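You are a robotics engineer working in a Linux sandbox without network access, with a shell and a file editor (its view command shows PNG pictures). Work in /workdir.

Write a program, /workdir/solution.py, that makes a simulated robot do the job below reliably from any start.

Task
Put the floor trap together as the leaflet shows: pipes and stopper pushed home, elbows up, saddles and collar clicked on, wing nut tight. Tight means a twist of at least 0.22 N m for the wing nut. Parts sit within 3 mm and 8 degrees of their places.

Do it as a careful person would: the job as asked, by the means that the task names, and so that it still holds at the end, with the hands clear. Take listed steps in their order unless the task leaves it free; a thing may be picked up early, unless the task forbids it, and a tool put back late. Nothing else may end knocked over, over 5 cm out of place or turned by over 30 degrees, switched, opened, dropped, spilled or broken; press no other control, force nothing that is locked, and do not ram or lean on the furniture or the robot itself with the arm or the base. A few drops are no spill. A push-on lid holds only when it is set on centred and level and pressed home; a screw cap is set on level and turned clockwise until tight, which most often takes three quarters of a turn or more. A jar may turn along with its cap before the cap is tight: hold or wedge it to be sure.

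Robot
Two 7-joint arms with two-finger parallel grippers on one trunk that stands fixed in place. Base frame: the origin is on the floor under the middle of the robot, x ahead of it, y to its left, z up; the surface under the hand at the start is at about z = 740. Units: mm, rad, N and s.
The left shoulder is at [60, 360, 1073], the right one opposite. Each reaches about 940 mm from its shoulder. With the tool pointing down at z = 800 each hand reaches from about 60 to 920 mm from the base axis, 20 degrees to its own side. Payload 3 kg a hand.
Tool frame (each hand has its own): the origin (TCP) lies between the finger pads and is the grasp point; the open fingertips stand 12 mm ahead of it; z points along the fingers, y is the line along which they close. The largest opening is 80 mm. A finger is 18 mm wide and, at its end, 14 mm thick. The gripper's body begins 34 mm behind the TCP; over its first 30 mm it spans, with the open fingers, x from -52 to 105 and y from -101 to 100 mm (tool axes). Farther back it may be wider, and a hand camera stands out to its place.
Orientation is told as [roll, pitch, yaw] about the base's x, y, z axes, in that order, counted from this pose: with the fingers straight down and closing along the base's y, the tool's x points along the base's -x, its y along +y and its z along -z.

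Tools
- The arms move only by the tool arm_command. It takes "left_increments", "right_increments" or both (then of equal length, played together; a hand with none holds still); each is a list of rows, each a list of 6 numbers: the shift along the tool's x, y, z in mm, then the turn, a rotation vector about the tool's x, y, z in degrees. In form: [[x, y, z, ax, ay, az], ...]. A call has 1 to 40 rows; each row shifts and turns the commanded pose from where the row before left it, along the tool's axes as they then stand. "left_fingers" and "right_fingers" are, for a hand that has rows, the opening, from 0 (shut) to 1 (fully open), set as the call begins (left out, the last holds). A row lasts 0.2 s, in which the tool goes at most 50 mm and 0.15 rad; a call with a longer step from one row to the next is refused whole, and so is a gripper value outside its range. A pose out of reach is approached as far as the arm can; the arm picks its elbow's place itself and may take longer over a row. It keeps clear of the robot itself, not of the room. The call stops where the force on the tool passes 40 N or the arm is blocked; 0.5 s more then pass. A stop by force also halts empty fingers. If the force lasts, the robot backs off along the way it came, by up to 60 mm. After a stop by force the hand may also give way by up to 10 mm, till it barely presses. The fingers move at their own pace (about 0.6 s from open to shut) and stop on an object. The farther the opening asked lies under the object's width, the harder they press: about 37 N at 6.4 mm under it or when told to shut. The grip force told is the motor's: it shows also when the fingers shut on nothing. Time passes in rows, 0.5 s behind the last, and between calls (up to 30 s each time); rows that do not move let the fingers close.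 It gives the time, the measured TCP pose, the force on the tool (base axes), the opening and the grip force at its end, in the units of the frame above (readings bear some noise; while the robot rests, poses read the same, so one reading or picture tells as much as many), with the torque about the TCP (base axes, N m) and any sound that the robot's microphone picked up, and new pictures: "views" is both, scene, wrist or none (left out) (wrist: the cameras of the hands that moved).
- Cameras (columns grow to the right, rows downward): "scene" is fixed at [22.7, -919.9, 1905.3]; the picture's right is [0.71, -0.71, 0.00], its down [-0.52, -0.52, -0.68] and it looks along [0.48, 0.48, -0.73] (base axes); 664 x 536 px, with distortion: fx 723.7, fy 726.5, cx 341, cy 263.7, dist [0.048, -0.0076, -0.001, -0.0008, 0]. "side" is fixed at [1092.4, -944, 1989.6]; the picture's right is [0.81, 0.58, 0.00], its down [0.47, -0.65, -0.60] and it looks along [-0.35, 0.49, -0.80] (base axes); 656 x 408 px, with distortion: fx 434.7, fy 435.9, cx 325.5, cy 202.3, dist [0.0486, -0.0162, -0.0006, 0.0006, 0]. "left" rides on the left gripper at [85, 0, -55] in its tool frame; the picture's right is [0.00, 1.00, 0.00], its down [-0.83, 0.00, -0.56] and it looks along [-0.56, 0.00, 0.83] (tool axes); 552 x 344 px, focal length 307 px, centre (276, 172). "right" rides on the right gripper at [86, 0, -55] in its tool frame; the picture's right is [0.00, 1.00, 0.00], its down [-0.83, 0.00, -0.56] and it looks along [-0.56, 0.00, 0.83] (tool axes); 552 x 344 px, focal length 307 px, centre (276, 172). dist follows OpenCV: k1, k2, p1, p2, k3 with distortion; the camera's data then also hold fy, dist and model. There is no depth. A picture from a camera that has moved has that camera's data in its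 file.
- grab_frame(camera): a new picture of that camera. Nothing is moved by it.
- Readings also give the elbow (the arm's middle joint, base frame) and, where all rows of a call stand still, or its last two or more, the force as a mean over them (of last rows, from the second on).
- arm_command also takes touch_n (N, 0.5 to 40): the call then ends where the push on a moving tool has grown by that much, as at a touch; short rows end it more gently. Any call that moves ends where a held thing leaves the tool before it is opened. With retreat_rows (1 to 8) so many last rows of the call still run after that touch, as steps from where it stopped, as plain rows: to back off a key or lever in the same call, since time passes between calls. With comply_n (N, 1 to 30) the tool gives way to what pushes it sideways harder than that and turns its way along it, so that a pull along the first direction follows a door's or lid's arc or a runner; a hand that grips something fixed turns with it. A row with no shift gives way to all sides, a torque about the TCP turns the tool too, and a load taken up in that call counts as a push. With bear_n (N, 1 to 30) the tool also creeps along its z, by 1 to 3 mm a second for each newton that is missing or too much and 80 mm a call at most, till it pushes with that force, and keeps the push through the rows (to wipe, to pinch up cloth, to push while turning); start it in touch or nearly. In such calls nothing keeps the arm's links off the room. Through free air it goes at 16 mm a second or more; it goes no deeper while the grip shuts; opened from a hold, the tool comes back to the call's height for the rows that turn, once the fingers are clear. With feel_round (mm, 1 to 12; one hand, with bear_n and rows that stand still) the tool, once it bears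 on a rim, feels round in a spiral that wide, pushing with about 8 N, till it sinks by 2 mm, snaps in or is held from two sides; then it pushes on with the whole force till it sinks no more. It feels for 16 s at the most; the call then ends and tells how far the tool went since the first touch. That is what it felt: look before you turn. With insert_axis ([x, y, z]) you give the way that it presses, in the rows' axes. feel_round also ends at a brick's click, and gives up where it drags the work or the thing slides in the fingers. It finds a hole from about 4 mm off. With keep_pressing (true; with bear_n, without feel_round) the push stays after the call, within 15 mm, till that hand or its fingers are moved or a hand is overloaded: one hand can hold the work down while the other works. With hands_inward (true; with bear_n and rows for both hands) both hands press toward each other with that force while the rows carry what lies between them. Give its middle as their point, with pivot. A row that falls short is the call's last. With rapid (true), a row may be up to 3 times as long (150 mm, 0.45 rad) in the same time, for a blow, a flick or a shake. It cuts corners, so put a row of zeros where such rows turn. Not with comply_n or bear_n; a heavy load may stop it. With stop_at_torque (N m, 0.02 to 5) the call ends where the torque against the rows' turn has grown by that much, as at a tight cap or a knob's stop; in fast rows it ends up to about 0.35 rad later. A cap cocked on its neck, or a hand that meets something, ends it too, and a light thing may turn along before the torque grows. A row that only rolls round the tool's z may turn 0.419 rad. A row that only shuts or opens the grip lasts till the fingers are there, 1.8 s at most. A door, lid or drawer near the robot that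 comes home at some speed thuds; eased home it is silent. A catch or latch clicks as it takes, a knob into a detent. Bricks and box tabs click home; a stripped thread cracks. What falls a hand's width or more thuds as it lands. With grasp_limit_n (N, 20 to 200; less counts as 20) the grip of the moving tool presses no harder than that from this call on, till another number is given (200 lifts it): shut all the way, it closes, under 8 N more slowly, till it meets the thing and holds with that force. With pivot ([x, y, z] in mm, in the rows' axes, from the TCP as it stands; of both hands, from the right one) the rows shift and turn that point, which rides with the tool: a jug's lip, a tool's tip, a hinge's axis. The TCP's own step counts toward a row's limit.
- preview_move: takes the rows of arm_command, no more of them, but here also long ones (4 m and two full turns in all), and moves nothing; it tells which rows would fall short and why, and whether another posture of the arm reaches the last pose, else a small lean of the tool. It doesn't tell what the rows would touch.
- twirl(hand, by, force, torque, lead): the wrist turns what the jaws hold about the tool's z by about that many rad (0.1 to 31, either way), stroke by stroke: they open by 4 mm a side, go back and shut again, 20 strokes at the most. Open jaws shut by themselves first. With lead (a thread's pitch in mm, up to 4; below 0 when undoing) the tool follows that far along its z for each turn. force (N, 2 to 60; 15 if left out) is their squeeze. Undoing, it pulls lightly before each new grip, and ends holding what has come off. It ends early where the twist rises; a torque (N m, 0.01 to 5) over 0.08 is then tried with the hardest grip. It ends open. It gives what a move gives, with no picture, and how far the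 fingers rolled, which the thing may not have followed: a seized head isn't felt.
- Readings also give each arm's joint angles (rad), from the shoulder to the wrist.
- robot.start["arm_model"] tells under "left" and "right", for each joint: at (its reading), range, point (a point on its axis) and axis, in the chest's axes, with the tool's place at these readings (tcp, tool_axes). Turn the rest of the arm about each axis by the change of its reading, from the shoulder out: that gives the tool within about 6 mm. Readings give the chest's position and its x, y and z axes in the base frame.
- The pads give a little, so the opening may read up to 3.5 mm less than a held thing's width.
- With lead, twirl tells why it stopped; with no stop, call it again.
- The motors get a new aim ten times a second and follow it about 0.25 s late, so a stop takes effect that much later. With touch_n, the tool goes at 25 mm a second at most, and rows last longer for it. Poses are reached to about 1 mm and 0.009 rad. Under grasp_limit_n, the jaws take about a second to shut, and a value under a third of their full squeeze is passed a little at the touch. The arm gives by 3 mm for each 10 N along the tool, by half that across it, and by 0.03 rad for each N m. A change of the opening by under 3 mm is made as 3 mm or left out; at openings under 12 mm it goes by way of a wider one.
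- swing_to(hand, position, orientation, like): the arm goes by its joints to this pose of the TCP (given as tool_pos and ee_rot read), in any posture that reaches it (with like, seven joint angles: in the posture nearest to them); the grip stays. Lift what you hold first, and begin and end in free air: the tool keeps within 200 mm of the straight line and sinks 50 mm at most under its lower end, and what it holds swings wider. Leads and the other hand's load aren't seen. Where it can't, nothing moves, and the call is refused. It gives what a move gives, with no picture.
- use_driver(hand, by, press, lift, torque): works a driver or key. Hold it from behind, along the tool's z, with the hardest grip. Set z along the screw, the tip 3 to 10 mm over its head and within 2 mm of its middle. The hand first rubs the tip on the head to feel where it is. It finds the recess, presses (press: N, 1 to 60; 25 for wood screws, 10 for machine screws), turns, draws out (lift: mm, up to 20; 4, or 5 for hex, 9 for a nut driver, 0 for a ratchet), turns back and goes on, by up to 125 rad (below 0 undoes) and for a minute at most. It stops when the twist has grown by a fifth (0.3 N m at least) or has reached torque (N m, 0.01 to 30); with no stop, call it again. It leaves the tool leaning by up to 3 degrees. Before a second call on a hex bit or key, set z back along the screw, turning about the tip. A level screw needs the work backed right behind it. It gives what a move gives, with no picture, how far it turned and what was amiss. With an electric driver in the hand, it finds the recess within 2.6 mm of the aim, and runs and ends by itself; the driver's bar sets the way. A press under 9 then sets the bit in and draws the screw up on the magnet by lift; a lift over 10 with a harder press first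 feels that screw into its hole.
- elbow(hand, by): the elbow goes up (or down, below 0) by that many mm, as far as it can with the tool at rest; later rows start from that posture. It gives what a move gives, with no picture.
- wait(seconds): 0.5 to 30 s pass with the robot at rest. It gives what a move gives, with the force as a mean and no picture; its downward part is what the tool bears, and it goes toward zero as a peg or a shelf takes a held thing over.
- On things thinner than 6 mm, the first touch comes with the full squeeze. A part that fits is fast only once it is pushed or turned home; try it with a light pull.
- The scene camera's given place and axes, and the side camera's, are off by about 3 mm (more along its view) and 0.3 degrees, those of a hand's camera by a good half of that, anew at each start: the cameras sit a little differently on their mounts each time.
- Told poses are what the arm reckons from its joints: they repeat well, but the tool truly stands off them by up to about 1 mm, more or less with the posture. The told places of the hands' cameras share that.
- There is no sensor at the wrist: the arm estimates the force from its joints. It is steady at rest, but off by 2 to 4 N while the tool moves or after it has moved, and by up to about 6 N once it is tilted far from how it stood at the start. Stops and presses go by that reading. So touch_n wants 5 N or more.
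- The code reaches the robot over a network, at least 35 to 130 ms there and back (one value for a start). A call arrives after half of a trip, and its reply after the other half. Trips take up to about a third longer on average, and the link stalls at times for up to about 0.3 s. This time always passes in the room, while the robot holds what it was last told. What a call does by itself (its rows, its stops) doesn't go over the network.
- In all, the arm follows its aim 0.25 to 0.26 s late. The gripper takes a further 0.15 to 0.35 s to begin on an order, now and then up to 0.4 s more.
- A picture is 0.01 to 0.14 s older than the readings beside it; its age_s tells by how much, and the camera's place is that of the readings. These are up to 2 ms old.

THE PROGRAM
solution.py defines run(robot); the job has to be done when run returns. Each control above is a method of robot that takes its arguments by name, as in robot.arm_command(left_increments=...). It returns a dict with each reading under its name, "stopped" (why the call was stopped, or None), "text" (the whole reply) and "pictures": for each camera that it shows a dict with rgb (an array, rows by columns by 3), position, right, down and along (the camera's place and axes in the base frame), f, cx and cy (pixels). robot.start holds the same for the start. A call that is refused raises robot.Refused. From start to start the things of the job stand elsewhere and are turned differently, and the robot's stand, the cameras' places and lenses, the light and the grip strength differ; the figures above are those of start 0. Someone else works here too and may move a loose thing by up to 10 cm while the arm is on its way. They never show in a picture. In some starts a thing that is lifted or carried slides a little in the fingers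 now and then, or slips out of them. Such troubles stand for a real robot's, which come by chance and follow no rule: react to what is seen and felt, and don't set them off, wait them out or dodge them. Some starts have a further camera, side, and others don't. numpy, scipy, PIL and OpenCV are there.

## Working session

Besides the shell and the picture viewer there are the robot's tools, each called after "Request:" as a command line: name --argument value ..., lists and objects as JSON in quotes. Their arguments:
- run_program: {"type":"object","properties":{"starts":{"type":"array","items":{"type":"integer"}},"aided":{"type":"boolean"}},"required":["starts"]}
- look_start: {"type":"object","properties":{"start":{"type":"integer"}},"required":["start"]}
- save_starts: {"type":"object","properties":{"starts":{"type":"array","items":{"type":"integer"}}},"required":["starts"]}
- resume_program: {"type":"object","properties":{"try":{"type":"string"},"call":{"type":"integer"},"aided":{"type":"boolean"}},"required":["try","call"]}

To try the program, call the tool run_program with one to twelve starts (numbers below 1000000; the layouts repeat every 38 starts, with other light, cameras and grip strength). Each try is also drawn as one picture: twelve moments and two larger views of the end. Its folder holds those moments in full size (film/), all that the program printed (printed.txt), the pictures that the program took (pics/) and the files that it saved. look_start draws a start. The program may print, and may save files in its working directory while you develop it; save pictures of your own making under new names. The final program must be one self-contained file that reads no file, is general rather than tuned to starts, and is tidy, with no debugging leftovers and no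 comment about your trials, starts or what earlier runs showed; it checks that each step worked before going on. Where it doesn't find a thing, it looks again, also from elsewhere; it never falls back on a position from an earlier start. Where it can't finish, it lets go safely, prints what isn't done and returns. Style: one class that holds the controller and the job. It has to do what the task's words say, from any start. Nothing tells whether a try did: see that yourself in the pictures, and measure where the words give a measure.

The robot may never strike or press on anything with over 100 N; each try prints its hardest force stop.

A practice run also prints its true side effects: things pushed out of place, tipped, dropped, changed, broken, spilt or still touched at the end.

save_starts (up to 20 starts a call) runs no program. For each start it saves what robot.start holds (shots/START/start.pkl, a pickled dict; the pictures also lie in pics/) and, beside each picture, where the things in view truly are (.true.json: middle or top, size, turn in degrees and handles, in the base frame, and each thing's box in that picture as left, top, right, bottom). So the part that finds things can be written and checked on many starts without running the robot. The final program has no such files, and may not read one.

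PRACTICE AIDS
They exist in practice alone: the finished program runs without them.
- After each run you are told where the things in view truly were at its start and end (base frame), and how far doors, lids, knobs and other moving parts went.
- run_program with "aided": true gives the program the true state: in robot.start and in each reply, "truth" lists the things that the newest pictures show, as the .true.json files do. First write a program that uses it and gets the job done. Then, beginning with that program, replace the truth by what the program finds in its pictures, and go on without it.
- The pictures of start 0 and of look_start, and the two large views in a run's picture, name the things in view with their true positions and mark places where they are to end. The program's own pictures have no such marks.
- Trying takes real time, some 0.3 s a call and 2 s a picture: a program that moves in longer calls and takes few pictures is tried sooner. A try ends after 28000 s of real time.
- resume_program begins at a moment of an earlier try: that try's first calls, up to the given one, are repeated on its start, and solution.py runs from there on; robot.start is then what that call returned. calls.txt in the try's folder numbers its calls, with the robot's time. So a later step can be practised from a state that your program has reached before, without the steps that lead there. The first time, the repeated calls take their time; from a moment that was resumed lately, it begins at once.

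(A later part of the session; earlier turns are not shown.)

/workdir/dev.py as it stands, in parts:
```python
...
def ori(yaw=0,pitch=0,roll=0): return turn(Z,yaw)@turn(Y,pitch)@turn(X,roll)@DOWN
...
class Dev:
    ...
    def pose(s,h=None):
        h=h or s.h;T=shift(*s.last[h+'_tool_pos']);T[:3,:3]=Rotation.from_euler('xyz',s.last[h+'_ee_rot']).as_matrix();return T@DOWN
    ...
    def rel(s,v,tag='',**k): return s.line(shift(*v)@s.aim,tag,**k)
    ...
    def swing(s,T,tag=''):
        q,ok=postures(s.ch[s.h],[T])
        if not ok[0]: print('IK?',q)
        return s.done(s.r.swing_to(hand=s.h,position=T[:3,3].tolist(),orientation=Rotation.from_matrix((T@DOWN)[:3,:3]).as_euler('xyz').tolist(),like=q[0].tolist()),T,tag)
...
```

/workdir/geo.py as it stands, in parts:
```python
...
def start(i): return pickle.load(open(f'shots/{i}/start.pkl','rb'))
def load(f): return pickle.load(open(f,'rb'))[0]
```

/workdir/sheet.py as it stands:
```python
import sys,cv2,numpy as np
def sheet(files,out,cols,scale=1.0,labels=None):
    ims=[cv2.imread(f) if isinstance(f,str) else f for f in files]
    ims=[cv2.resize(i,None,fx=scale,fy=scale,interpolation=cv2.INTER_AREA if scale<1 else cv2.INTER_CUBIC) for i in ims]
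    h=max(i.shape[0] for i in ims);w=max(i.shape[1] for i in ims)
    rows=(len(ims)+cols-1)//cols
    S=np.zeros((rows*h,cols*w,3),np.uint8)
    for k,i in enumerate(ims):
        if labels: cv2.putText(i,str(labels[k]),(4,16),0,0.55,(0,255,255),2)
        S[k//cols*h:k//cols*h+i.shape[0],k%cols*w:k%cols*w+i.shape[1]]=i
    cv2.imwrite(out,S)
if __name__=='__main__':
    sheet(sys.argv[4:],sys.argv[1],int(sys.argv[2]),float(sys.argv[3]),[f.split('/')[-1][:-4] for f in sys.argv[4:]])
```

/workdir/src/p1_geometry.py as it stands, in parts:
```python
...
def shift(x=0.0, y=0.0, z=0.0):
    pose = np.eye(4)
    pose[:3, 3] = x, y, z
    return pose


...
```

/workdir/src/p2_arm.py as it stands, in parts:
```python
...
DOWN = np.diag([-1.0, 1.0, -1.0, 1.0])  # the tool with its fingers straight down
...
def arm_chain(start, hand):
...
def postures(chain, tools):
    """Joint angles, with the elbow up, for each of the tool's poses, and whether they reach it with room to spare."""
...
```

```bash
cd /workdir; cut -c1-210 runs/013_start0/printed.txt | sed 's/hardest press.*//' ; cd runs/013_start0; python3 ../../sheet.py ../../tmp/a.png 4 0.85 o0.png o1.png o2.png o3.png o4.png o5.png o6.png o7.png s0.png s1.png s2.png s3.png b0.png b1.png b2.png b3.png
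```

```text
cam [-0.    1.    0.03]
grip [819.8 293.7 780.1] e [ 0.6 -0.3  5.3  1.   0.3  0. ] F [-3.  -0.6  8.8] w 48.6 37.4  
over [ 584.7 -220.   791.2] e [-0.1  0.  -0.1 -0.1 -0.1  0. ] F [-3.  -0.6 -1.6] w 48.5 37.3  
down [ 584.9 -220.2  787.6] e [ 0.1 -0.2  6.3 -0.1 -0.1  0. ] F [-0.6 -0.7 -1.3] w 48.5 36.8 stopped in row 6 (left hand): the force on the tool changed by as much as was asked; the c 
grip [ 617.3 -219.9  785.5] e [-0.4 -0.4  1.   0.1 -0.1 -0.1] F [3.8 0.4 8.8] w 55.0 37.5  
over [869.4 -80.1 848.4] e [ 0.3  0.1  0.7 -0.  -0.  -0.1] F [ 0.8  0.1 -1.5] w 54.9 36.3  
front [871.6 -78.5 829.7] e [ 2.5  1.7 12.1  0.2  0.7  0.1] F [-1.3 -1.   0. ] w 54.9 36.5  the right forearm leant on something, up to 40 N | 
in [869.4 -78.7 828.6] e [ 2.8  1.5 10.9  0.   0.4 -0. ] F [-0.4 -0.4 -1.3] w 54.9 36.1 stopped in row 1 (right hand): the arm was blocked; the commanded pose is now the measured the right forearm leant on some
 [869.5 -78.6 828.6] e [ 0.1  0.1 -0.   0.   0.   0. ] F [-0.2 -0.3 -1.4] w 54.9 36.6  the right forearm leant on something, up to 4 N | 
 [869.9 -79.2 828.9] e [ 0.5 -0.5  0.3  0.   0.   0. ] F [-0.2 -0.6 -0.1] w 73.9 0.0  the right forearm leant on something, up to 8 N | 
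 [870.1 -79.4 888.2] e [ 0.7 -0.7 -0.4  0.   0.   0. ] F [ 0.1 -1.4  0.3] w 73.9 0.1  
 [ 820.1  -79.5 1038.9] e [ 0.7 -0.8  0.3 -0.  -0.   0.1] F [-0.9 -1.7 -1. ] w 73.9 0.1  
 [ 399.7 -450.3 1049.9] e [-0.3 -0.3 -0.1  0.2 -0.2  0. ] F [-0.5 -0.5 -1.9] w 73.9 0.0  
cam [ 0.03  0.91 -0.42] [-0.01 -0.42 -0.91]
 [ 449.9  400.  1049.8] e [-0.1  0.  -0.2 -0.3  0.  -0.2] F [-1.6 -0.6 -0.2] w 65.6 0.1  
 [ 449.9  400.  1049.8] e [-0.1  0.  -0.2 -0.3  0.  -0.2] F [-1.7 -0.6 -0.3] w 65.6 0.0  
 [833.8 221.3 980.3] e [-0.3  0.1  0.3  0.2  0.2  0.2] F [-3.1 -0.9 -0.7] w 65.6 0.0  
 [834.2 221.2 802.1] e [ 0.1  0.  -0.2  0.2  0.2  0.1] F [-2.7  0.3 -0.1] w 65.6 0.2  
 [832.8 204.1 766.5] e [-0.7 -0.2  0.5  0.2  0.2  0.1] F [-0.6 -0.9  0.3] w 65.6 0.0  
grip [833.6 204.5 765.9] e [ 0.1  0.2 -0.1  0.1  0.1  0.1] F [-1.1 -0.6 -1. ] w 45.1 37.2  
 [833.5 204.  805.5] e [-0.  -0.3 -0.5  0.1  0.1  0.1] F [-2.3 -1.   0.1] w 45.1 37.3  
 [ 833.1  204.4 1019.9] e [-0.4  0.1 -0.1  0.1  0.1  0.1] F [-3.4 -3.3 -0.8] w 45.1 37.3  
 [ 599.3  -10.5 1020.2] e [-0.5  0.1  0.2  0.1 -0.2 -0.1] F [-1.6 -1.2 -0.5] w 45.1 36.8  
over [599.3 -10.8 811.1] e [-0.5 -0.2  0.5  0.1 -0.2 -0.1] F [-0.4 -0.5 -0.2] w 45.1 37.1  
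front [599.5 -11.4 780.3] e [-0.3 -0.8 -0.3  0.1 -0.2 -0.1] F [ 0.4 -0.7  0.9] w 45.1 37.1  
in [601.4 -11.7 779.9] e [-0.4  0.4 -0.6  0.1 -0.1 -0.1] F [-2.1 -2.   1.8] w 45.1 36.8  
in [603.4 -13.7 780.1] e [-0.5 -0.1 -0.4  0.1 -0.1 -0.1] F [-1.4 -0.8  0.1] w 45.1 36.3  
in [606.4 -15.2 780.1] e [ 0.4 -0.1 -0.4  0.1 -0.2 -0.1] F [-1.2 -2.1 -0.5] w 45.1 37.2  
in [607.7 -16.5 780.1] e [-0.3  0.1 -0.4  0.1 -0.2 -0.1] F [-1.  -0.9 -0.5] w 45.1 37.2  
in [609.8 -18.6 780.2] e [-0.3 -0.5 -0.2  0.1 -0.2 -0.1] F [-1.6 -2.   0.3] w 45.1 36.9  
in [611.9 -19.9 780.1] e [-0.2 -0.3 -0.3  0.1 -0.2 -0.1] F [-0.9 -1.5  0.2] w 45.1 36.2  
in [613.7 -20.8 780.2] e [-0.5  0.3 -0.2  0.1 -0.2 -0.1] F [-1.9 -1.3  0.5] w 45.1 36.8  
in [615.6 -22.3 780.1] e [-0.7  0.3 -0.3  0.1 -0.1 -0.1] F [-2.8  0.1 -1.7] w 45.1 36.8  
in [617.7 -24.2 779.9] e [-0.6 -0.1 -0.4  0.1 -0.2 -0.1] F [-1.9 -1.  -2. ] w 45.1 37.3  
in [619.5 -24.6 780.1] e [-0.9  1.  -0.2  0.1 -0.1 -0.1] F [-4.4  0.3 -0.1] w 45.1 37.4  
in [619.5 -24.9 779.9] e [-3.   2.2 -0.4  0.1  0.  -0.1] F [-9.1  4.   1. ] w 45.1 36.6  
in [620.1 -25.9 780.4] e [-4.4  2.7  0.1  0.2  0.  -0. ] F [-15.2   7.3   2.2] w 45.1 36.9  heard: snap | 
in [620.1 -25.9 780.4] e [-6.5  4.2  0.2  0.2  0.  -0. ] F [-20.1  11.5   4.3] w 45.1 37.4  
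in [620.2 -25.9 780.4] e [-8.4  5.7  0.2  0.2  0.  -0. ] F [-28.8  17.1   6.6] w 45.1 36.9  
in [620.2 -25.9 780.4] e [-10.5   7.2   0.2   0.2   0.1  -0. ] F [-33.1  20.7   7.9] w 45.1 37.5  
 [620.2 -25.9 780.3] e [ 0.   0.  -0.1  0.  -0.   0. ] F [-2.9 -0.8 -1.6] w 45.1 37.0  
 [620.2 -25.9 780.3] e [ 0.   0.  -0.1  0.  -0.   0. ] F [-2.  -1.6 -1.2] w 62.2 0.1  
 [599.5 -10.  834.7] e [-0.3  0.9 -0.2  0.1 -0.1  0. ] F [ 0.1 -1.  -3.3] w 62.2 0.1  
cam [-0.01 -1.   -0.06] [ 0.    0.06 -1.  ]
 [599.6 -10.4 834.9] e [-0.2  0.5  0.   0.1 -0.1  0. ] F [ 0.  -1.3 -3.1] w 68.2 0.0  
 [599.4 -10.9 999.8] e [-0.5  0.  -0.2  0.  -0.   0. ] F [-0.4 -1.1 -1.1] w 68.2 0.1  
 [ 572.7  325.5 1000. ] e [-0.1  0.4 -0.   0.2 -0.1 -0.1] F [-1.4 -2.1 -1. ] w 68.2 0.0  
 [573.  324.6 827.6] e [ 0.2 -0.5 -0.   0.2 -0.1  0. ] F [-0.8 -0.7  0.3] w 68.2 0.1  
 [572.6 327.2 788.1] e [-0.2 -0.2  0.4  0.2 -0.1  0. ] F [-2.2 -3.1  0.3] w 68.2 0.0  
grip [572.5 327.2 787.6] e [-0.3 -0.2 -0.1  0.2 -0.1  0. ] F [-2.2 -3.   0.3] w 47.2 36.6  
 [571.7 327.3 847.7] e [-1.1 -0.1  0.   0.2 -0.1  0. ] F [-0.2 -1.9 -0.3] w 47.2 37.5  
 [ 572.   327.8 1019.5] e [-0.8  0.4 -0.5  0.1 -0.1  0. ] F [-2.2 -1.4 -2. ] w 47.2 36.7  
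 [ 752.9   93.3 1019.4] e [-0.  -0.5 -0.6 -0.1  0.1 -0.1] F [-3.5  0.6 -2.2] w 47.2 36.5  
over [752.9  93.7 830.9] e [-0.  -0.1  0.4  0.   0.  -0.1] F [-2.3 -0.2 -1.5] w 47.2 37.0  
front [752.9  93.7 801. ] e [-0.  -0.1  0.5  0.   0.  -0.1] F [-1.7 -0.3 -1.4] w 47.2 36.8  
in [752.   91.5 800.2] e [-0.1  0.  -0.3 -0.1  0.  -0.1] F [-2.1 -0.1 -1.3] w 47.2 36.8  
in [751.4  89.3 800.5] e [ 0.   0.2  0.   0.   0.  -0.1] F [-1.9 -0.9 -1.5] w 47.2 37.1  
in [750.9  86.9 800.3] e [ 0.3  0.2 -0.2  0.   0.  -0.1] F [-1.2 -0.6 -1.2] w 47.2 37.5  
in [749.5  85.2 800.2] e [-0.3  0.9 -0.3 -0.1 -0.1 -0.1] F [ 0.1 -0.2 -1.9] w 47.2 36.9  
in [748.8  82.1 800.3] e [-0.2  0.1 -0.2 -0.  -0.1 -0.1] F [-0.4 -1.1 -4.3] w 47.2 36.7  
in [748.1  79.8 800.4] e [-0.2  0.2 -0.1  0.   0.  -0. ] F [-1.6 -1.8 -1. ] w 47.2 36.3  
in [747.4  77.8 800.3] e [-0.1  0.6 -0.2  0.   0.  -0.1] F [-0.8 -1.4 -1.4] w 47.2 37.1  
in [746.6  75.1 800.4] e [-0.1  0.3 -0.1 -0.1 -0.1 -0. ] F [-1.2 -0.6 -3.2] w 47.2 37.1  
in [745.8  72.6 800.2] e [-0.2  0.1 -0.3  0.   0.  -0. ] F [-1.6 -0.9 -1.9] w 47.2 37.0  
in [745.   69.8 800.2] e [-0.2 -0.3 -0.3 -0.1  0.  -0. ] F [-3.2 -0.7 -2.7] w 47.2 36.5  
in [744.7  68.6 799.9] e [ 0.3  0.9 -0.6  0.   0.  -0.1] F [-1.7  3.  -2.2] w 47.2 36.7  
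in [744.7  68.5 800.1] e [ 1.1  3.2 -0.4 -0.1 -0.1 -0.1] F [-1.1  5.5 -1.7] w 47.2 37.5  
in [744.7  68.3 800.1] e [ 1.8  5.4 -0.4 -0.2 -0.2 -0.2] F [-0.9  9.1 -2.5] w 47.2 37.4  
in [744.7  68.2 800.4] e [ 2.6  7.6 -0.1 -0.2 -0.3 -0.1] F [-1.2 13.1 -0.7] w 47.2 36.6  
in [744.6  68.  800.7] e [ 3.3  9.8  0.2 -0.2 -0.4 -0.1] F [-0.9 15.2 -0.4] w 47.2 36.9  
in [744.5  67.9 800.8] e [ 4.  12.1  0.3 -0.2 -0.4 -0.1] F [ 1.1 20.2  0.3] w 47.2 36.9  
in [743.5  67.5 799.5] e [ 3.7 14.1 -1.  -0.2  0.3 -0.4] F [-1.  23.1 -1.1] w 47.2 37.3  heard: snap | 
in [743.4  67.4 799.5] e [ 4.4 16.3 -1.  -0.2  0.3 -0.4] F [ 0.9 29.3 -2.7] w 47.2 36.6  
in [743.   67.1 799.4] e [ 4.8 18.4 -1.1 -0.1  0.7 -0.3] F [ 0.4 25.9 -3.4] w 47.2 36.4  
in [742.8  66.7 799.4] e [ 5.3 20.4 -1.1  0.1  1.1 -0.2] F [ 0.3 -1.3 -2.6] w 47.2 37.3 stopped in row 1 (left hand): the force on the tool passed its limit at 48 N (the readings 
 [742.8  66.7 799.4] e [ 0.   0.   0.  -0.  -0.1  0. ] F [-0.9  0.7 -1.4] w 47.2 37.0  
 [743.   66.4 800. ] e [ 0.2 -0.3  0.6 -0.1 -0.4  0.1] F [-0.6 -0.2 -0.7] w 66.2 0.1  
 [743.1  66.  869.3] e [ 0.3 -0.7 -0.1 -0.1 -0.4  0.1] F [-2.7 -1.1 -1.7] w 66.2 0.1  
 [742.4  64.9 969.5] e [-0.4 -1.8  0.1 -0.1 -0.4  0.1] F [-1.4 -1.5 -1.4] w 66.2 0.0  
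```

View /workdir/tmp/a.png

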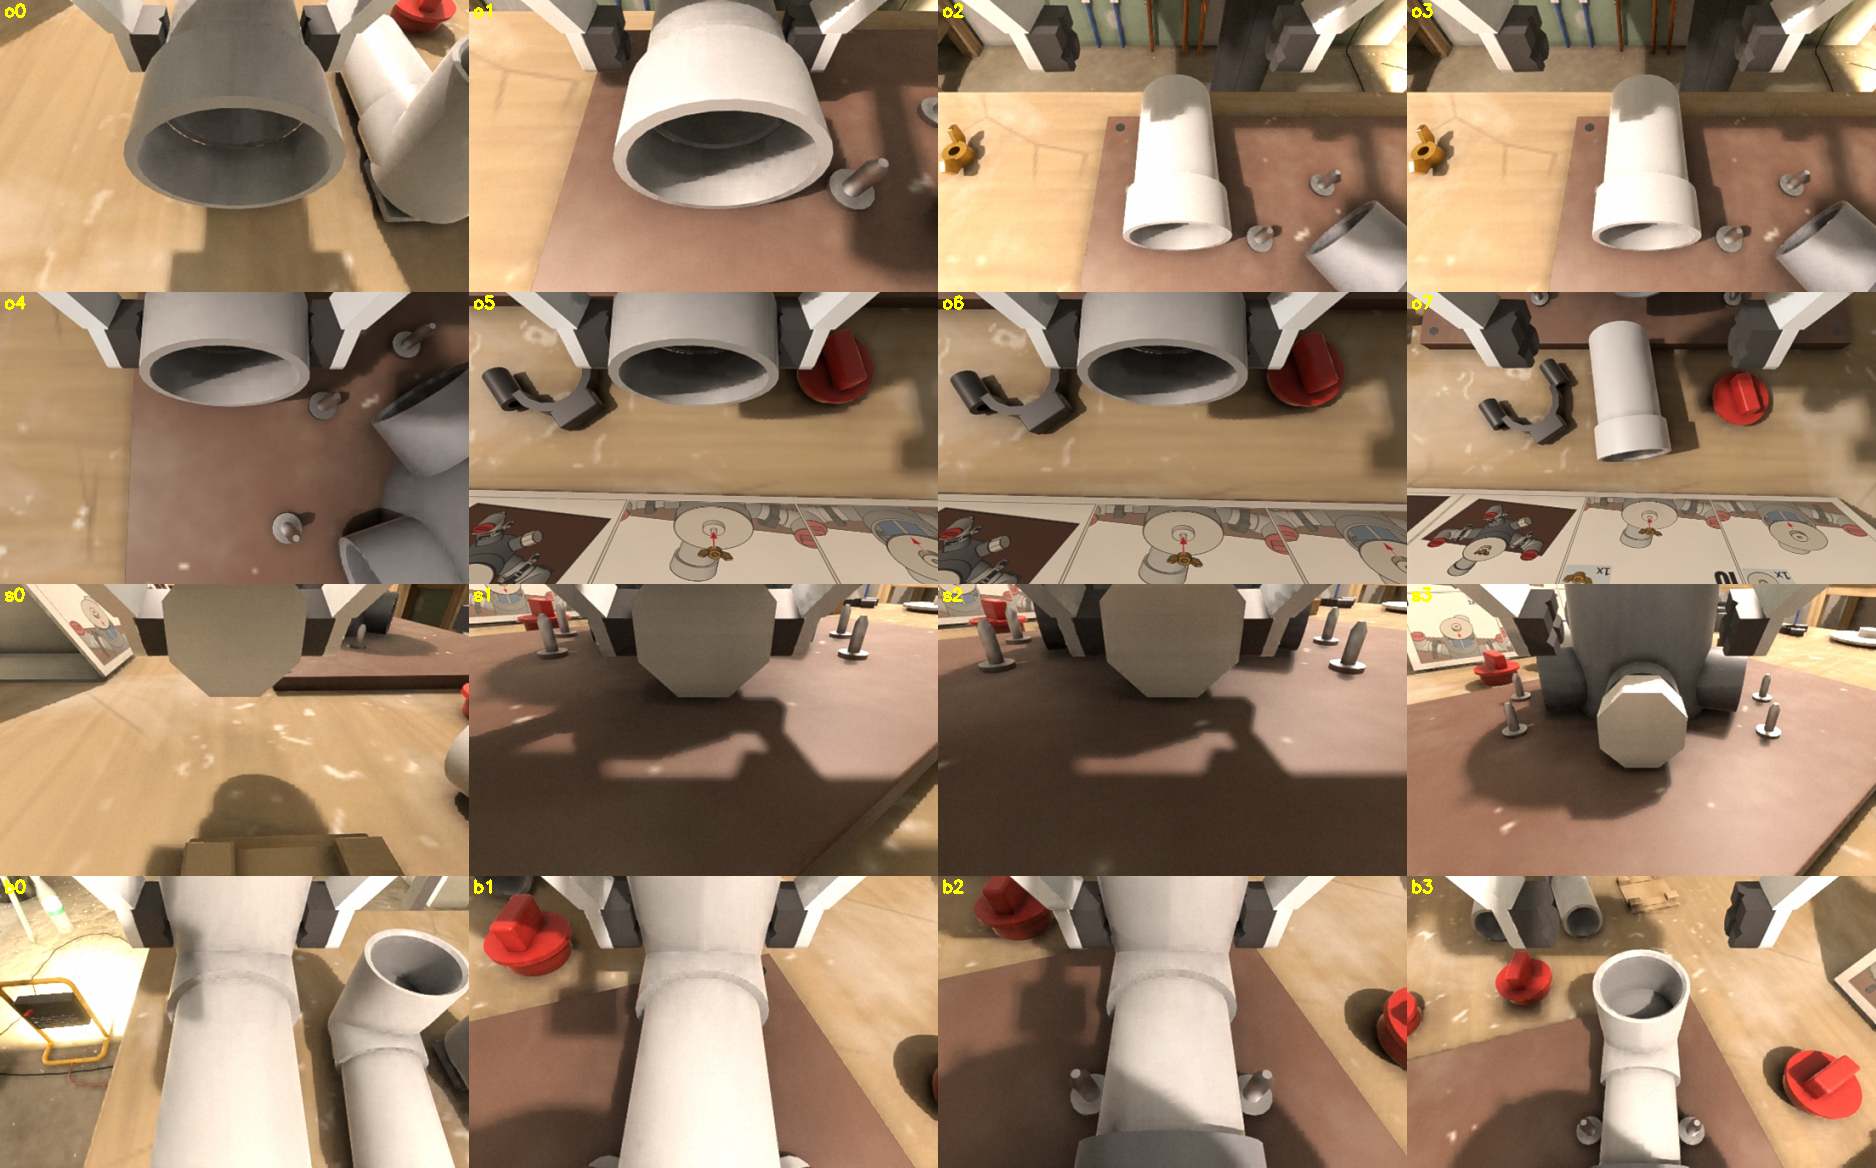

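```bash
cd /workdir; python3 - <<'EOF'
import pickle,numpy as np,cv2
from sheet import sheet
ims=[]
for i in range(38):
    st=pickle.load(open(f'shots/{i}/start.pkl','rb'));P=st['pictures']
    print(i,[(k,P[k]['rgb'].shape[:2],P[k]['f'],'dist' in P[k]) for k in('left','right')],st['left_tool_pos'],st['right_tool_pos'],st['chest position']) if i%4==0 or 'dist' in P['left'] or 'dist' in P['right'] else 0
    if i<30: ims.append(P['right' if i%2 else 'left']['rgb'][::-1,::-1,::-1].copy())
sheet(ims,'tmp/a.png',5,0.68,list(range(30)))
EOF
```

```text
0 [('left', (344, 552), 307.1, False), ('right', (344, 552), 307.1, False)] [607.7, 231.4, 1169.7] [537.8, -295.4, 1163.1] [0.0, -0.1, 1072.9]
4 [('left', (344, 552), 307.1, False), ('right', (344, 552), 307.1, False)] [464.8, 231.9, 1123.7] [519.3, -199.4, 1108.2] [0.1, -0.1, 1072.9]
8 [('left', (344, 552), 307.1, False), ('right', (344, 552), 307.1, False)] [461.8, 231.1, 1091.3] [647.4, -207.8, 1160.7] [0.2, -0.0, 1073.0]
12 [('left', (344, 552), 307.1, False), ('right', (344, 552), 307.1, False)] [506.5, 297.3, 1145.4] [663.8, -92.5, 1154.5] [-0.0, 0.0, 1072.9]
16 [('left', (344, 552), 307.1, False), ('right', (344, 552), 307.1, False)] [442.4, 263.7, 1074.2] [498.3, -164.7, 1100.7] [-0.0, 0.0, 1073.0]
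20 [('left', (344, 552), 307.1, False), ('right', (344, 552), 307.1, False)] [434.6, 360.5, 1072.2] [536.2, -135.6, 1100.8] [-0.0, -0.1, 1073.1]
24 [('left', (344, 552), 307.1, False), ('right', (344, 552), 307.1, False)] [543.0, 272.8, 1143.7] [546.8, -226.7, 1071.3] [0.0, -0.1, 1072.8]
28 [('left', (344, 552), 307.1, False), ('right', (344, 552), 307.1, False)] [623.8, 243.4, 1107.6] [470.2, -280.3, 1150.8] [-0.2, 0.0, 1072.9]
32 [('left', (344, 552), 307.1, False), ('right', (344, 552), 307.1, False)] [484.9, 213.0, 1073.9] [593.0, -296.0, 1165.8] [0.0, -0.1, 1073.1]
36 [('left', (344, 552), 307.1, False), ('right', (344, 552), 307.1, False)] [489.2, 208.8, 1158.5] [627.1, -260.4, 1146.4] [-0.1, 0.0, 1073.0]
```

View /workdir/tmp/a.png

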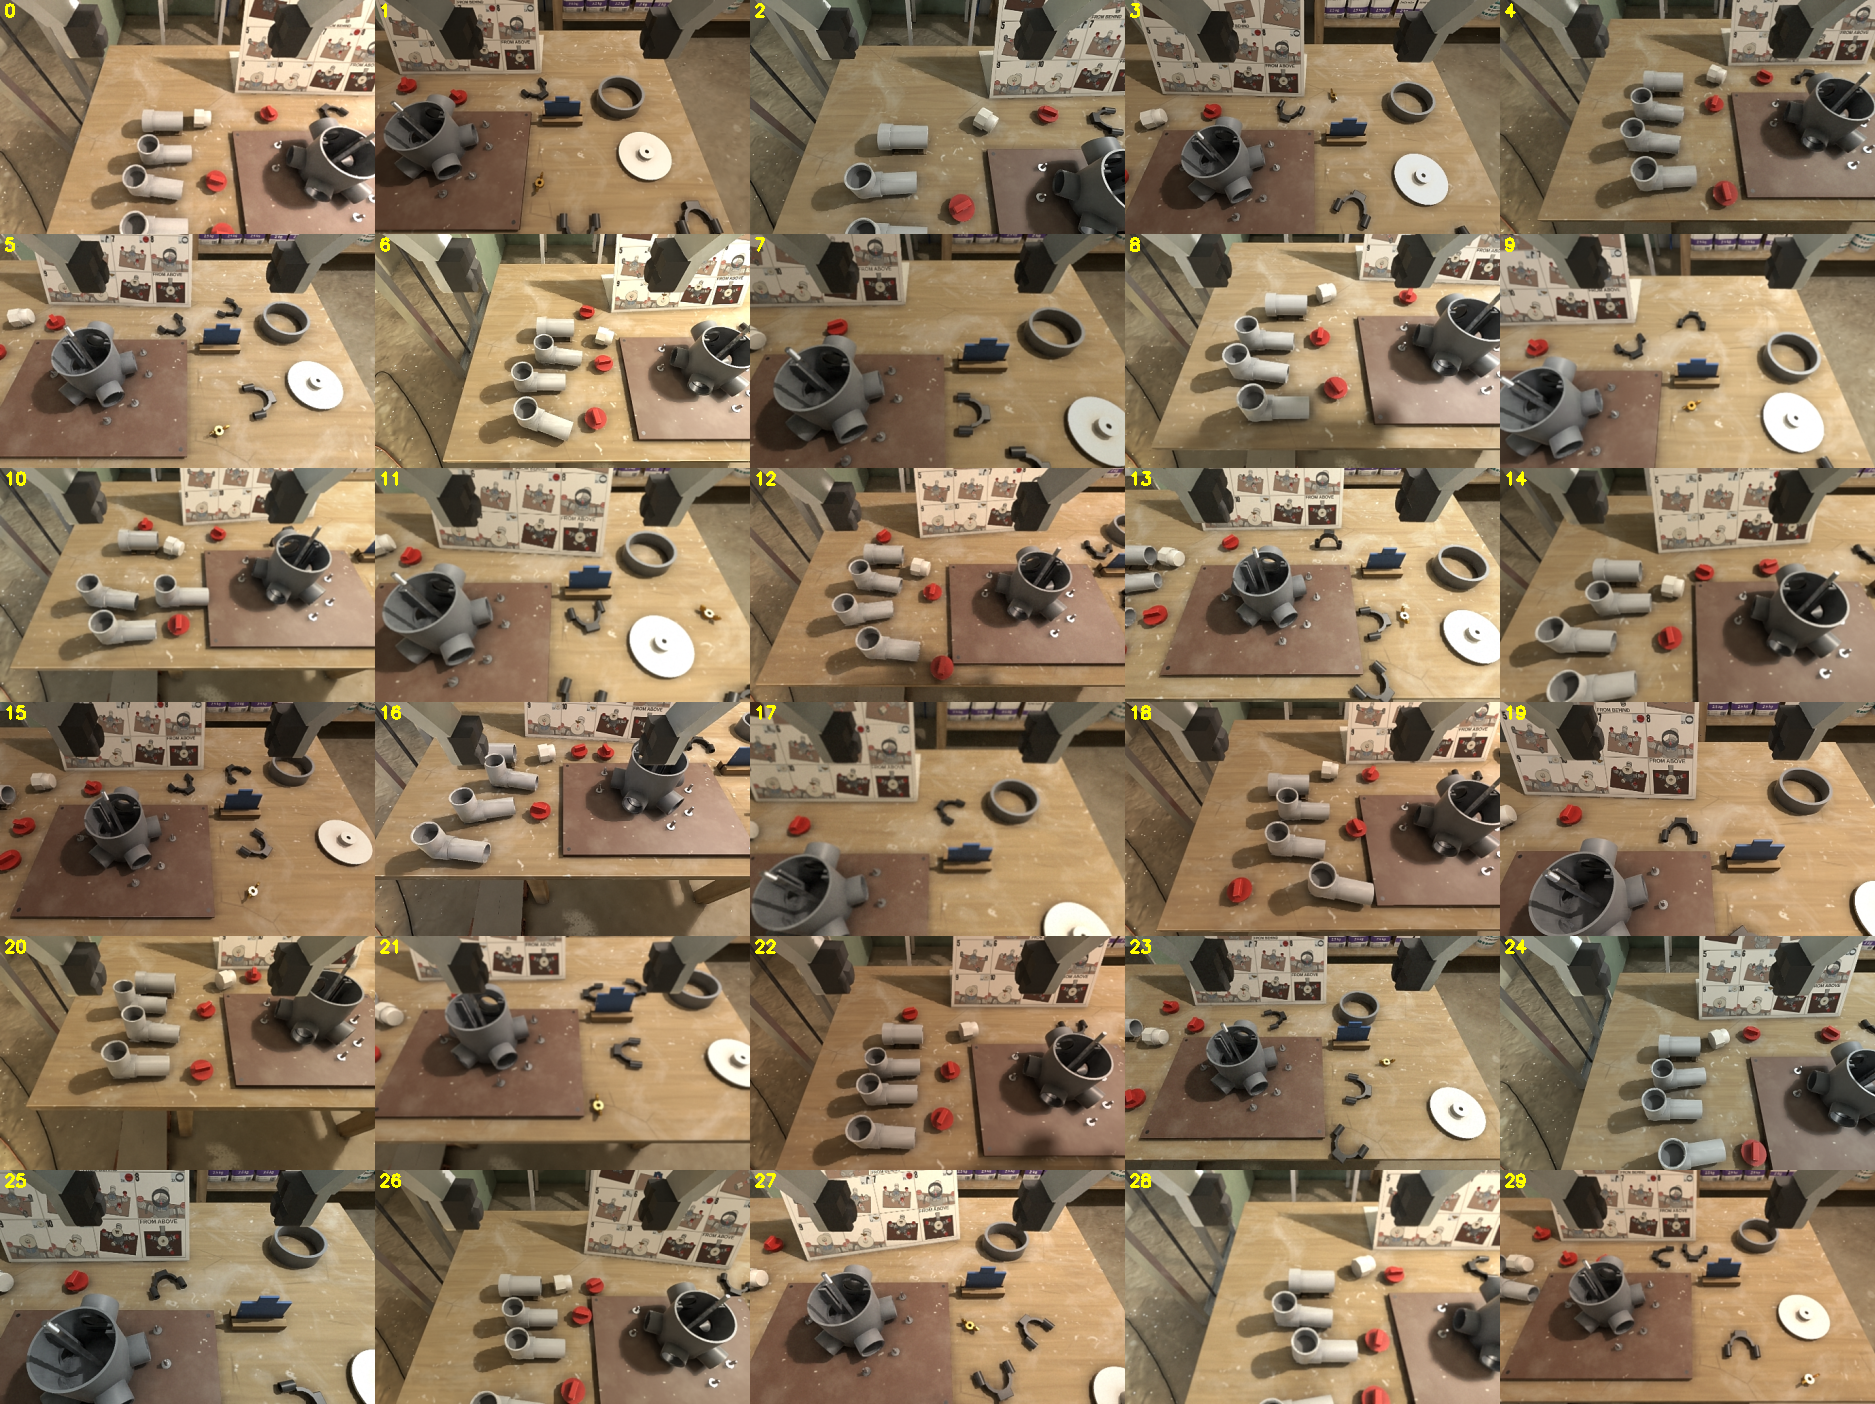

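```bash
cd /workdir; cat > exp.py <<'EOF'
def run(robot):
    d=Dev(robot,'right');things={};shots=[]
    def note(r):
        for t in r.get('truth',[]) if isinstance(r.get('truth',[]),list) else []: things[(t['name'],tuple(np.round(np.array(t['centre'])/12)))]=t
    note(robot.start)
    st={k:v for k,v in robot.start.items() if k!='pictures'};st['pictures']={k:robot.start['pictures'][k] for k in('left','right')}
    d.ch={k:arm_chain(robot.start,k) for k in('left','right')}
    def shoot(T,tag):
        q,ok=postures(d.ch[d.h],[T])
        if not ok[0]: print('skip',d.h,tag);return
        try: d.swing(T)
        except robot.Refused as e: print('refused',tag,str(e)[:100]);return
        r=robot.grab_frame(camera=d.h);note(r);shots.append((d.h,tag,d.pose(),d.last[d.h+'_joint angles'],r['pictures'][d.h]))
    for h,s in(('right',-1),('left',1)):
        d.h=h;d.swing(shift(380,s*500,1090)@DOWN)
    for h,s in(('right',-1),('left',1)):
        d.h=h
        for k,(x,y,z,yaw,pitch) in enumerate([(540,420,1080,0,18),(720,480,1070,0,15),(720,500,1060,-90,10),(690,250,1060,75,10),(720,130,1070,0,15),(540,120,1080,0,18)]):
            shoot(shift(x,s*y,z)@ori(s*yaw,pitch),'s%d'%k)
        b=[t for t in things.values() if t['name']=='siphon baffle'][0];trap=np.array(b['centre'])+[-87,275,0];trap[2]=805
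        for k,(yaw,pitch) in enumerate([(0,25),(0,-10),(70,0),(-45,10),(-90,0),(-135,0),(-180,0)]):
            R=ori(s*yaw,pitch);T=shift(*trap)@R@shift(*(-np.array([85,0,-55])-290*np.array([-.56,0,.83])))
            shoot(T,'t%d'%k)
        d.rel([0,0,60]);d.swing(shift(380,s*500,1090)@DOWN)
    pickle.dump((st,shots,list(things.values())),open('survey.pkl','wb'))
EOF
cat src/p1_geometry.py src/p2_arm.py dev.py exp.py > solution.py; sed -i 's/if tag or r\[.stopped.\] or x:/if tag or r["stopped"]:/' solution.py
```

```text
(no output)
```

Request:
run_program --starts '[0,1,10,12,17,21,24,28]' --aided true

```text
start 0: the program ran to its end; ended at 71 s after 50 calls; force stops 0; side effects: none; picture: runs/014_start0/film.png
truly, at the start (base frame, mm): test bung middle [559.0, 162.0, 756.0], turned 79.0 degrees; test bung middle [852.0, 9.0, 756.0], turned -167.0 degrees; test bung middle [668.0, 167.0, 756.0], turned -107.0 degrees; siphon baffle middle [782.0, -355.0, 787.0], turned -90.0 degrees; sealing lid middle [676.0, -575.0, 752.0], turned 77.0 degrees; inlet branch middle [571.0, 292.0, 777.0], turned 179.0 degrees; pipe saddle middle [548.0, -542.0, 748.0], turned -84.0 degrees; inlet branch middle [653.0, 303.0, 777.0], turned 173.0 degrees; pipe saddle middle [807.0, -554.0, 748.0], turned 20.0 degrees; inlet branch middle [730.0, 283.0, 777.0], turned -178.0 degrees; pipe saddle middle [860.0, -169.0, 748.0], turned 36.0 degrees; blanking stopper middle [832.0, 193.0, 763.0], turned 178.0 degrees; outlet pipe middle [818.0, 295.0, 772.0], turned -180.0 degrees; riser collar middle [939.0, -485.0, 759.0], turned 171.0 degrees; wing nut middle [564.0, -389.0, 750.0], turned 14.0 degrees
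truly, at the end (base frame, mm): test bung middle [559.0, 162.0, 756.0], turned 79.0 degrees; test bung middle [852.0, 9.0, 756.0], turned -167.0 degrees; test bung middle [668.0, 167.0, 756.0], turned -107.0 degrees; siphon baffle middle [782.0, -355.0, 787.0], turned -90.0 degrees; sealing lid middle [676.0, -575.0, 752.0], turned 77.0 degrees; inlet branch middle [571.0, 292.0, 777.0], turned 179.0 degrees; pipe saddle middle [548.0, -542.0, 748.0], turned -84.0 degrees; inlet branch middle [653.0, 303.0, 777.0], turned 173.0 degrees; pipe saddle middle [807.0, -554.0, 748.0], turned 20.0 degrees; inlet branch middle [730.0, 283.0, 777.0], turned -178.0 degrees; pipe saddle middle [860.0, -169.0, 748.0], turned 36.0 degrees; blanking stopper middle [832.0, 193.0, 763.0], turned 178.0 degrees; outlet pipe middle [818.0, 295.0, 772.0], turned -180.0 degrees; riser collar middle [939.0, -485.0, 759.0], turned 171.0 degrees; wing nut middle [564.0, -389.0, 750.0], turned 14.0 degrees
skip right t0
skip left t0
skip left t2
skip left t6

start 1: the program ran to its end; ended at 79 s after 56 calls; force stops 0; side effects: none; picture: runs/014_start1/film.png
truly, at the start (base frame, mm): test bung middle [838.0, 230.0, 756.0], turned -158.0 degrees; test bung middle [795.0, 75.0, 756.0], turned -129.0 degrees; test bung middle [852.0, 358.0, 756.0], turned -177.0 degrees; siphon baffle middle [731.0, -205.0, 787.0], turned -90.0 degrees; sealing lid middle [630.0, -392.0, 752.0], turned -99.0 degrees; inlet branch middle [499.0, 425.0, 777.0], turned -176.0 degrees; pipe saddle middle [501.0, -462.0, 748.0], turned 3.0 degrees; inlet branch middle [580.0, 404.0, 777.0], turned 173.0 degrees; pipe saddle middle [822.0, -137.0, 748.0], turned -135.0 degrees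; inlet branch middle [679.0, 324.0, 777.0], turned 179.0 degrees; pipe saddle middle [478.0, -238.0, 748.0], turned 180.0 degrees; blanking stopper middle [770.0, 332.0, 763.0], turned 173.0 degrees; outlet pipe middle [768.0, 445.0, 772.0], turned -180.0 degrees; riser collar middle [793.0, -358.0, 759.0], turned 92.0 degrees; wing nut middle [567.0, -158.0, 750.0], turned -15.0 degrees
truly, at the end (base frame, mm): test bung middle [838.0, 230.0, 756.0], turned -158.0 degrees; test bung middle [795.0, 75.0, 756.0], turned -129.0 degrees; test bung middle [852.0, 358.0, 756.0], turned -177.0 degrees; siphon baffle middle [731.0, -205.0, 787.0], turned -90.0 degrees; sealing lid middle [630.0, -392.0, 752.0], turned -99.0 degrees; inlet branch middle [499.0, 425.0, 777.0], turned -176.0 degrees; pipe saddle middle [501.0, -462.0, 748.0], turned 3.0 degrees; inlet branch middle [580.0, 404.0, 777.0], turned 173.0 degrees; pipe saddle middle [822.0, -137.0, 748.0], turned -135.0 degrees; inlet branch middle [679.0, 324.0, 777.0], turned 179.0 degrees; pipe saddle middle [478.0, -238.0, 748.0], turned 180.0 degrees; blanking stopper middle [770.0, 332.0, 763.0], turned 173.0 degrees; outlet pipe middle [768.0, 445.0, 772.0], turned -180.0 degrees; riser collar middle [793.0, -358.0, 759.0], turned 92.0 degrees; wing nut middle [567.0, -158.0, 750.0], turned -15.0 degrees
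skip right t0

start 10: the program ran to its end; ended at 74 s after 52 calls; force stops 0; side effects: none; picture: runs/014_start10/film.png
truly, at the start (base frame, mm): test bung middle [577.0, 231.0, 756.0], turned -179.0 degrees; test bung middle [862.0, 122.0, 756.0], turned 45.0 degrees; test bung middle [900.0, 340.0, 756.0], turned -6.0 degrees; siphon baffle middle [781.0, -305.0, 787.0], turned -90.0 degrees; sealing lid middle [677.0, -436.0, 752.0], turned -97.0 degrees; inlet branch middle [559.0, 338.0, 777.0], turned -175.0 degrees; pipe saddle middle [554.0, -294.0, 748.0], turned 141.0 degrees; inlet branch middle [639.0, 388.0, 777.0], turned 172.0 degrees; pipe saddle middle [556.0, -428.0, 748.0], turned 17.0 degrees; inlet branch middle [643.0, 225.0, 777.0], turned -179.0 degrees; pipe saddle middle [838.0, -62.0, 769.0], turned 16.0 degrees; blanking stopper middle [802.0, 247.0, 763.0], turned 154.0 degrees; outlet pipe middle [818.0, 344.0, 772.0], turned -180.0 degrees; riser collar middle [898.0, -459.0, 759.0], turned -106.0 degrees; wing nut middle [643.0, -312.0, 750.0], turned -77.0 degrees
truly, at the end (base frame, mm): test bung middle [577.0, 231.0, 756.0], turned -179.0 degrees; test bung middle [862.0, 122.0, 756.0], turned 45.0 degrees; siphon baffle middle [781.0, -305.0, 787.0], turned -90.0 degrees; sealing lid middle [677.0, -436.0, 752.0], turned -97.0 degrees; inlet branch middle [559.0, 338.0, 777.0], turned -175.0 degrees; pipe saddle middle [554.0, -294.0, 748.0], turned 141.0 degrees; inlet branch middle [639.0, 388.0, 777.0], turned 172.0 degrees; pipe saddle middle [556.0, -428.0, 748.0], turned 17.0 degrees; inlet branch middle [643.0, 225.0, 777.0], turned -179.0 degrees; pipe saddle middle [838.0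, -62.0, 769.0], turned 16.0 degrees; blanking stopper middle [802.0, 247.0, 763.0], turned 154.0 degrees; outlet pipe middle [818.0, 344.0, 772.0], turned -180.0 degrees; riser collar middle [898.0, -459.0, 759.0], turned -106.0 degrees; wing nut middle [643.0, -312.0, 750.0], turned -77.0 degrees
skip right t0
skip left t0
skip left t6

start 12: the program ran to its end; ended at 73 s after 52 calls; force stops 0; side effects: none; picture: runs/014_start12/film.png
truly, at the start (base frame, mm): test bung middle [521.0, 288.0, 756.0], turned -14.0 degrees; test bung middle [704.0, 309.0, 756.0], turned 170.0 degrees; test bung middle [908.0, 464.0, 756.0], turned -31.0 degrees; siphon baffle middle [782.0, -205.0, 787.0], turned -90.0 degrees; sealing lid middle [671.0, -356.0, 752.0], turned -82.0 degrees; inlet branch middle [557.0, 396.0, 777.0], turned 175.0 degrees; pipe saddle middle [553.0, -297.0, 748.0], turned -168.0 degrees; inlet branch middle [644.0, 463.0, 777.0], turned -169.0 degrees; pipe saddle middle [855.0, -184.0, 748.0], turned 165.0 degrees; inlet branch middle [730.0, 451.0, 777.0], turned 171.0 degrees; pipe saddle middle [677.0, -197.0, 748.0], turned 120.0 degrees; blanking stopper middle [778.0, 342.0, 763.0], turned 164.0 degrees; outlet pipe middle [818.0, 445.0, 772.0], turned -180.0 degrees; riser collar middle [930.0, -309.0, 759.0], turned 176.0 degrees; wing nut middle [558.0, -431.0, 750.0], turned -150.0 degrees
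truly, at the end (base frame, mm): test bung middle [521.0, 288.0, 756.0], turned -14.0 degrees; test bung middle [704.0, 309.0, 756.0], turned 170.0 degrees; test bung middle [908.0, 464.0, 756.0], turned -31.0 degrees; siphon baffle middle [782.0, -205.0, 787.0], turned -90.0 degrees; sealing lid middle [671.0, -356.0, 752.0], turned -82.0 degrees; inlet branch middle [557.0, 396.0, 777.0], turned 175.0 degrees; pipe saddle middle [553.0, -297.0, 748.0], turned -168.0 degrees; inlet branch middle [644.0, 463.0, 777.0], turned -169.0 degrees; pipe saddle middle [855.0, -184.0, 748.0], turned 165.0 degrees; inlet branch middle [730.0, 451.0, 777.0], turned 171.0 degrees; pipe saddle middle [677.0, -197.0, 748.0], turned 120.0 degrees; blanking stopper middle [778.0, 342.0, 763.0], turned 164.0 degrees; outlet pipe middle [818.0, 445.0, 772.0], turned -180.0 degrees; riser collar middle [930.0, -309.0, 759.0], turned 176.0 degrees; wing nut middle [558.0, -431.0, 750.0], turned -150.0 degrees
skip right t0
skip right t6
skip left t0

start 17: the program ran to its end; ended at 80 s after 56 calls; force stops 0; side effects: none; picture: runs/014_start17/film.png
truly, at the start (base frame, mm): test bung middle [526.0, 236.0, 756.0], turned -96.0 degrees; test bung middle [820.0, 81.0, 756.0], turned -5.0 degrees; test bung middle [734.0, 228.0, 756.0], turned 86.0 degrees; siphon baffle middle [731.0, -305.0, 787.0], turned -90.0 degrees; sealing lid middle [591.0, -491.0, 752.0], turned -108.0 degrees; inlet branch middle [519.0, 356.0, 777.0], turned -168.0 degrees; pipe saddle middle [539.0, -273.0, 748.0], turned -134.0 degrees; inlet branch middle [603.0, 307.0, 777.0], turned 175.0 degrees; pipe saddle middle [875.0, -271.0, 748.0], turned 60.0 degrees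; inlet branch middle [681.0, 337.0, 777.0], turned -177.0 degrees; pipe saddle middle [465.0, -473.0, 748.0], turned 174.0 degrees; blanking stopper middle [801.0, 200.0, 763.0], turned -174.0 degrees; outlet pipe middle [768.0, 345.0, 772.0], turned -180.0 degrees; riser collar middle [892.0, -433.0, 759.0], turned 73.0 degrees; wing nut middle [529.0, -360.0, 750.0], turned -58.0 degrees
truly, at the end (base frame, mm): test bung middle [526.0, 236.0, 756.0], turned -96.0 degrees; test bung middle [820.0, 81.0, 756.0], turned -5.0 degrees; test bung middle [734.0, 228.0, 756.0], turned 86.0 degrees; siphon baffle middle [731.0, -305.0, 787.0], turned -90.0 degrees; sealing lid middle [591.0, -491.0, 752.0], turned -108.0 degrees; inlet branch middle [519.0, 356.0, 777.0], turned -168.0 degrees; pipe saddle middle [539.0, -273.0, 748.0], turned -134.0 degrees; inlet branch middle [603.0, 307.0, 777.0], turned 175.0 degrees; pipe saddle middle [875.0, -271.0, 748.0], turned 60.0 degrees; inlet branch middle [681.0, 337.0, 777.0], turned -177.0 degrees; pipe saddle middle [465.0, -473.0, 748.0], turned 174.0 degrees; blanking stopper middle [801.0, 200.0, 763.0], turned -174.0 degrees; outlet pipe middle [768.0, 345.0, 772.0], turned -180.0 degrees; riser collar middle [892.0, -433.0, 759.0], turned 73.0 degrees; wing nut middle [529.0, -360.0, 750.0], turned -58.0 degrees
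skip left t0

start 21: the program ran to its end; ended at 76 s after 52 calls; force stops 0; side effects: none; picture: runs/014_start21/film.png
truly, at the start (base frame, mm): test bung middle [557.0, 278.0, 756.0], turned -70.0 degrees; test bung middle [660.0, 279.0, 756.0], turned -178.0 degrees; test bung middle [855.0, 134.0, 756.0], turned 79.0 degrees; siphon baffle middle [781.0, -255.0, 787.0], turned -90.0 degrees; sealing lid middle [645.0, -504.0, 752.0], turned -2.0 degrees; inlet branch middle [554.0, 427.0, 777.0], turned 169.0 degrees; pipe saddle middle [878.0, -336.0, 748.0], turned -103.0 degrees; inlet branch middle [642.0, 429.0, 777.0], turned -173.0 degrees; pipe saddle middle [861.0, -220.0, 748.0], turned 92.0 degrees; inlet branch middle [729.0, 393.0, 777.0], turned -178.0 degrees; pipe saddle middle [672.0, -277.0, 748.0], turned 82.0 degrees; blanking stopper middle [770.0, 278.0, 763.0], turned 151.0 degrees; outlet pipe middle [818.0, 394.0, 772.0], turned -180.0 degrees; riser collar middle [866.0, -483.0, 759.0], turned 95.0 degrees; wing nut middle [549.0, -202.0, 750.0], turned 6.0 degrees
truly, at the end (base frame, mm): test bung middle [557.0, 278.0, 756.0], turned -70.0 degrees; test bung middle [660.0, 279.0, 756.0], turned -178.0 degrees; test bung middle [855.0, 134.0, 756.0], turned 79.0 degrees; siphon baffle middle [781.0, -255.0, 787.0], turned -90.0 degrees; sealing lid middle [645.0, -504.0, 752.0], turned -2.0 degrees; inlet branch middle [554.0, 427.0, 777.0], turned 169.0 degrees; pipe saddle middle [878.0, -336.0, 748.0], turned -103.0 degrees; inlet branch middle [642.0, 429.0, 777.0], turned -173.0 degrees; pipe saddle middle [861.0, -220.0, 748.0], turned 92.0 degrees; inlet branch middle [729.0, 393.0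, 777.0], turned -178.0 degrees; pipe saddle middle [672.0, -277.0, 748.0], turned 82.0 degrees; blanking stopper middle [770.0, 278.0, 763.0], turned 151.0 degrees; outlet pipe middle [818.0, 394.0, 772.0], turned -180.0 degrees; riser collar middle [866.0, -483.0, 759.0], turned 95.0 degrees; wing nut middle [549.0, -202.0, 750.0], turned 6.0 degrees
skip right t0
skip right t6
skip left t0

start 24: the program ran to its end; ended at 80 s after 54 calls; force stops 0; side effects: none; picture: runs/014_start24/film.png
truly, at the start (base frame, mm): test bung middle [526.0, 146.0, 756.0], turned -9.0 degrees; test bung middle [825.0, 99.0, 756.0], turned -114.0 degrees; test bung middle [823.0, -116.0, 756.0], turned 43.0 degrees; siphon baffle middle [731.0, -355.0, 787.0], turned -90.0 degrees; sealing lid middle [660.0, -545.0, 752.0], turned -15.0 degrees; inlet branch middle [521.0, 265.0, 777.0], turned -171.0 degrees; pipe saddle middle [641.0, -405.0, 748.0], turned 65.0 degrees; inlet branch middle [610.0, 305.0, 777.0], turned 180.0 degrees; pipe saddle middle [479.0, -605.0, 748.0], turned -176.0 degrees; inlet branch middle [683.0, 294.0, 777.0], turned -173.0 degrees; pipe saddle middle [850.0, -270.0, 748.0], turned -175.0 degrees; blanking stopper middle [802.0, 191.0, 763.0], turned -156.0 degrees; outlet pipe middle [768.0, 295.0, 772.0], turned -180.0 degrees; riser collar middle [862.0, -476.0, 759.0], turned 54.0 degrees; wing nut middle [491.0, -379.0, 750.0], turned 97.0 degrees
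truly, at the end (base frame, mm): test bung middle [526.0, 146.0, 756.0], turned -9.0 degrees; test bung middle [825.0, 99.0, 756.0], turned -114.0 degrees; test bung middle [823.0, -116.0, 756.0], turned 43.0 degrees; siphon baffle middle [731.0, -355.0, 787.0], turned -90.0 degrees; sealing lid middle [660.0, -545.0, 752.0], turned -15.0 degrees; inlet branch middle [521.0, 265.0, 777.0], turned -171.0 degrees; pipe saddle middle [641.0, -405.0, 748.0], turned 65.0 degrees; inlet branch middle [610.0, 305.0, 777.0], turned 180.0 degrees; pipe saddle middle [479.0, -605.0, 748.0], turned -176.0 degrees; inlet branch middle [683.0, 294.0, 777.0], turned -173.0 degrees; pipe saddle middle [850.0, -270.0, 748.0], turned -175.0 degrees; blanking stopper middle [802.0, 191.0, 763.0], turned -156.0 degrees; outlet pipe middle [768.0, 295.0, 772.0], turned -180.0 degrees; riser collar middle [862.0, -476.0, 759.0], turned 54.0 degrees; wing nut middle [491.0, -379.0, 750.0], turned 97.0 degrees
skip left t0
skip left t6

start 28: the program ran to its end; ended at 72 s after 48 calls; force stops 0; side effects: none; picture: runs/014_start28/film.png
truly, at the start (base frame, mm): test bung middle [577.0, 134.0, 756.0], turned -10.0 degrees; test bung middle [852.0, 41.0, 756.0], turned 96.0 degrees; test bung middle [685.0, 112.0, 756.0], turned 162.0 degrees; siphon baffle middle [781.0, -405.0, 787.0], turned -90.0 degrees; sealing lid middle [642.0, -607.0, 752.0], turned 20.0 degrees; inlet branch middle [557.0, 268.0, 777.0], turned -171.0 degrees; pipe saddle middle [591.0, -410.0, 748.0], turned -5.0 degrees; inlet branch middle [661.0, 220.0, 777.0], turned -180.0 degrees; pipe saddle middle [698.0, -464.0, 748.0], turned -57.0 degrees; inlet branch middle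 [734.0, 262.0, 777.0], turned 175.0 degrees; pipe saddle middle [879.0, -186.0, 748.0], turned 83.0 degrees; blanking stopper middle [872.0, 115.0, 763.0], turned -154.0 degrees; outlet pipe middle [818.0, 244.0, 772.0], turned -180.0 degrees; riser collar middle [853.0, -595.0, 759.0], turned -25.0 degrees; wing nut middle [670.0, -375.0, 750.0], turned 131.0 degrees
truly, at the end (base frame, mm): test bung middle [577.0, 134.0, 756.0], turned -10.0 degrees; test bung middle [852.0, 41.0, 756.0], turned 96.0 degrees; test bung middle [685.0, 112.0, 756.0], turned 162.0 degrees; siphon baffle middle [781.0, -405.0, 787.0], turned -90.0 degrees; sealing lid middle [642.0, -607.0, 752.0], turned 20.0 degrees; inlet branch middle [557.0, 268.0, 777.0], turned -171.0 degrees; pipe saddle middle [591.0, -410.0, 748.0], turned -5.0 degrees; inlet branch middle [661.0, 220.0, 777.0], turned -180.0 degrees; pipe saddle middle [698.0, -464.0, 748.0], turned -57.0 degrees; inlet branch middle [734.0, 262.0, 777.0], turned 175.0 degrees; pipe saddle middle [879.0, -186.0, 748.0], turned 83.0 degrees; blanking stopper middle [872.0, 115.0, 763.0], turned -154.0 degrees; outlet pipe middle [818.0, 244.0, 772.0], turned -180.0 degrees; riser collar middle [853.0, -595.0, 759.0], turned -25.0 degrees; wing nut middle [670.0, -375.0, 750.0], turned 131.0 degrees
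skip left t0
skip left t2
skip left t3
skip left t5
skip left t6
```

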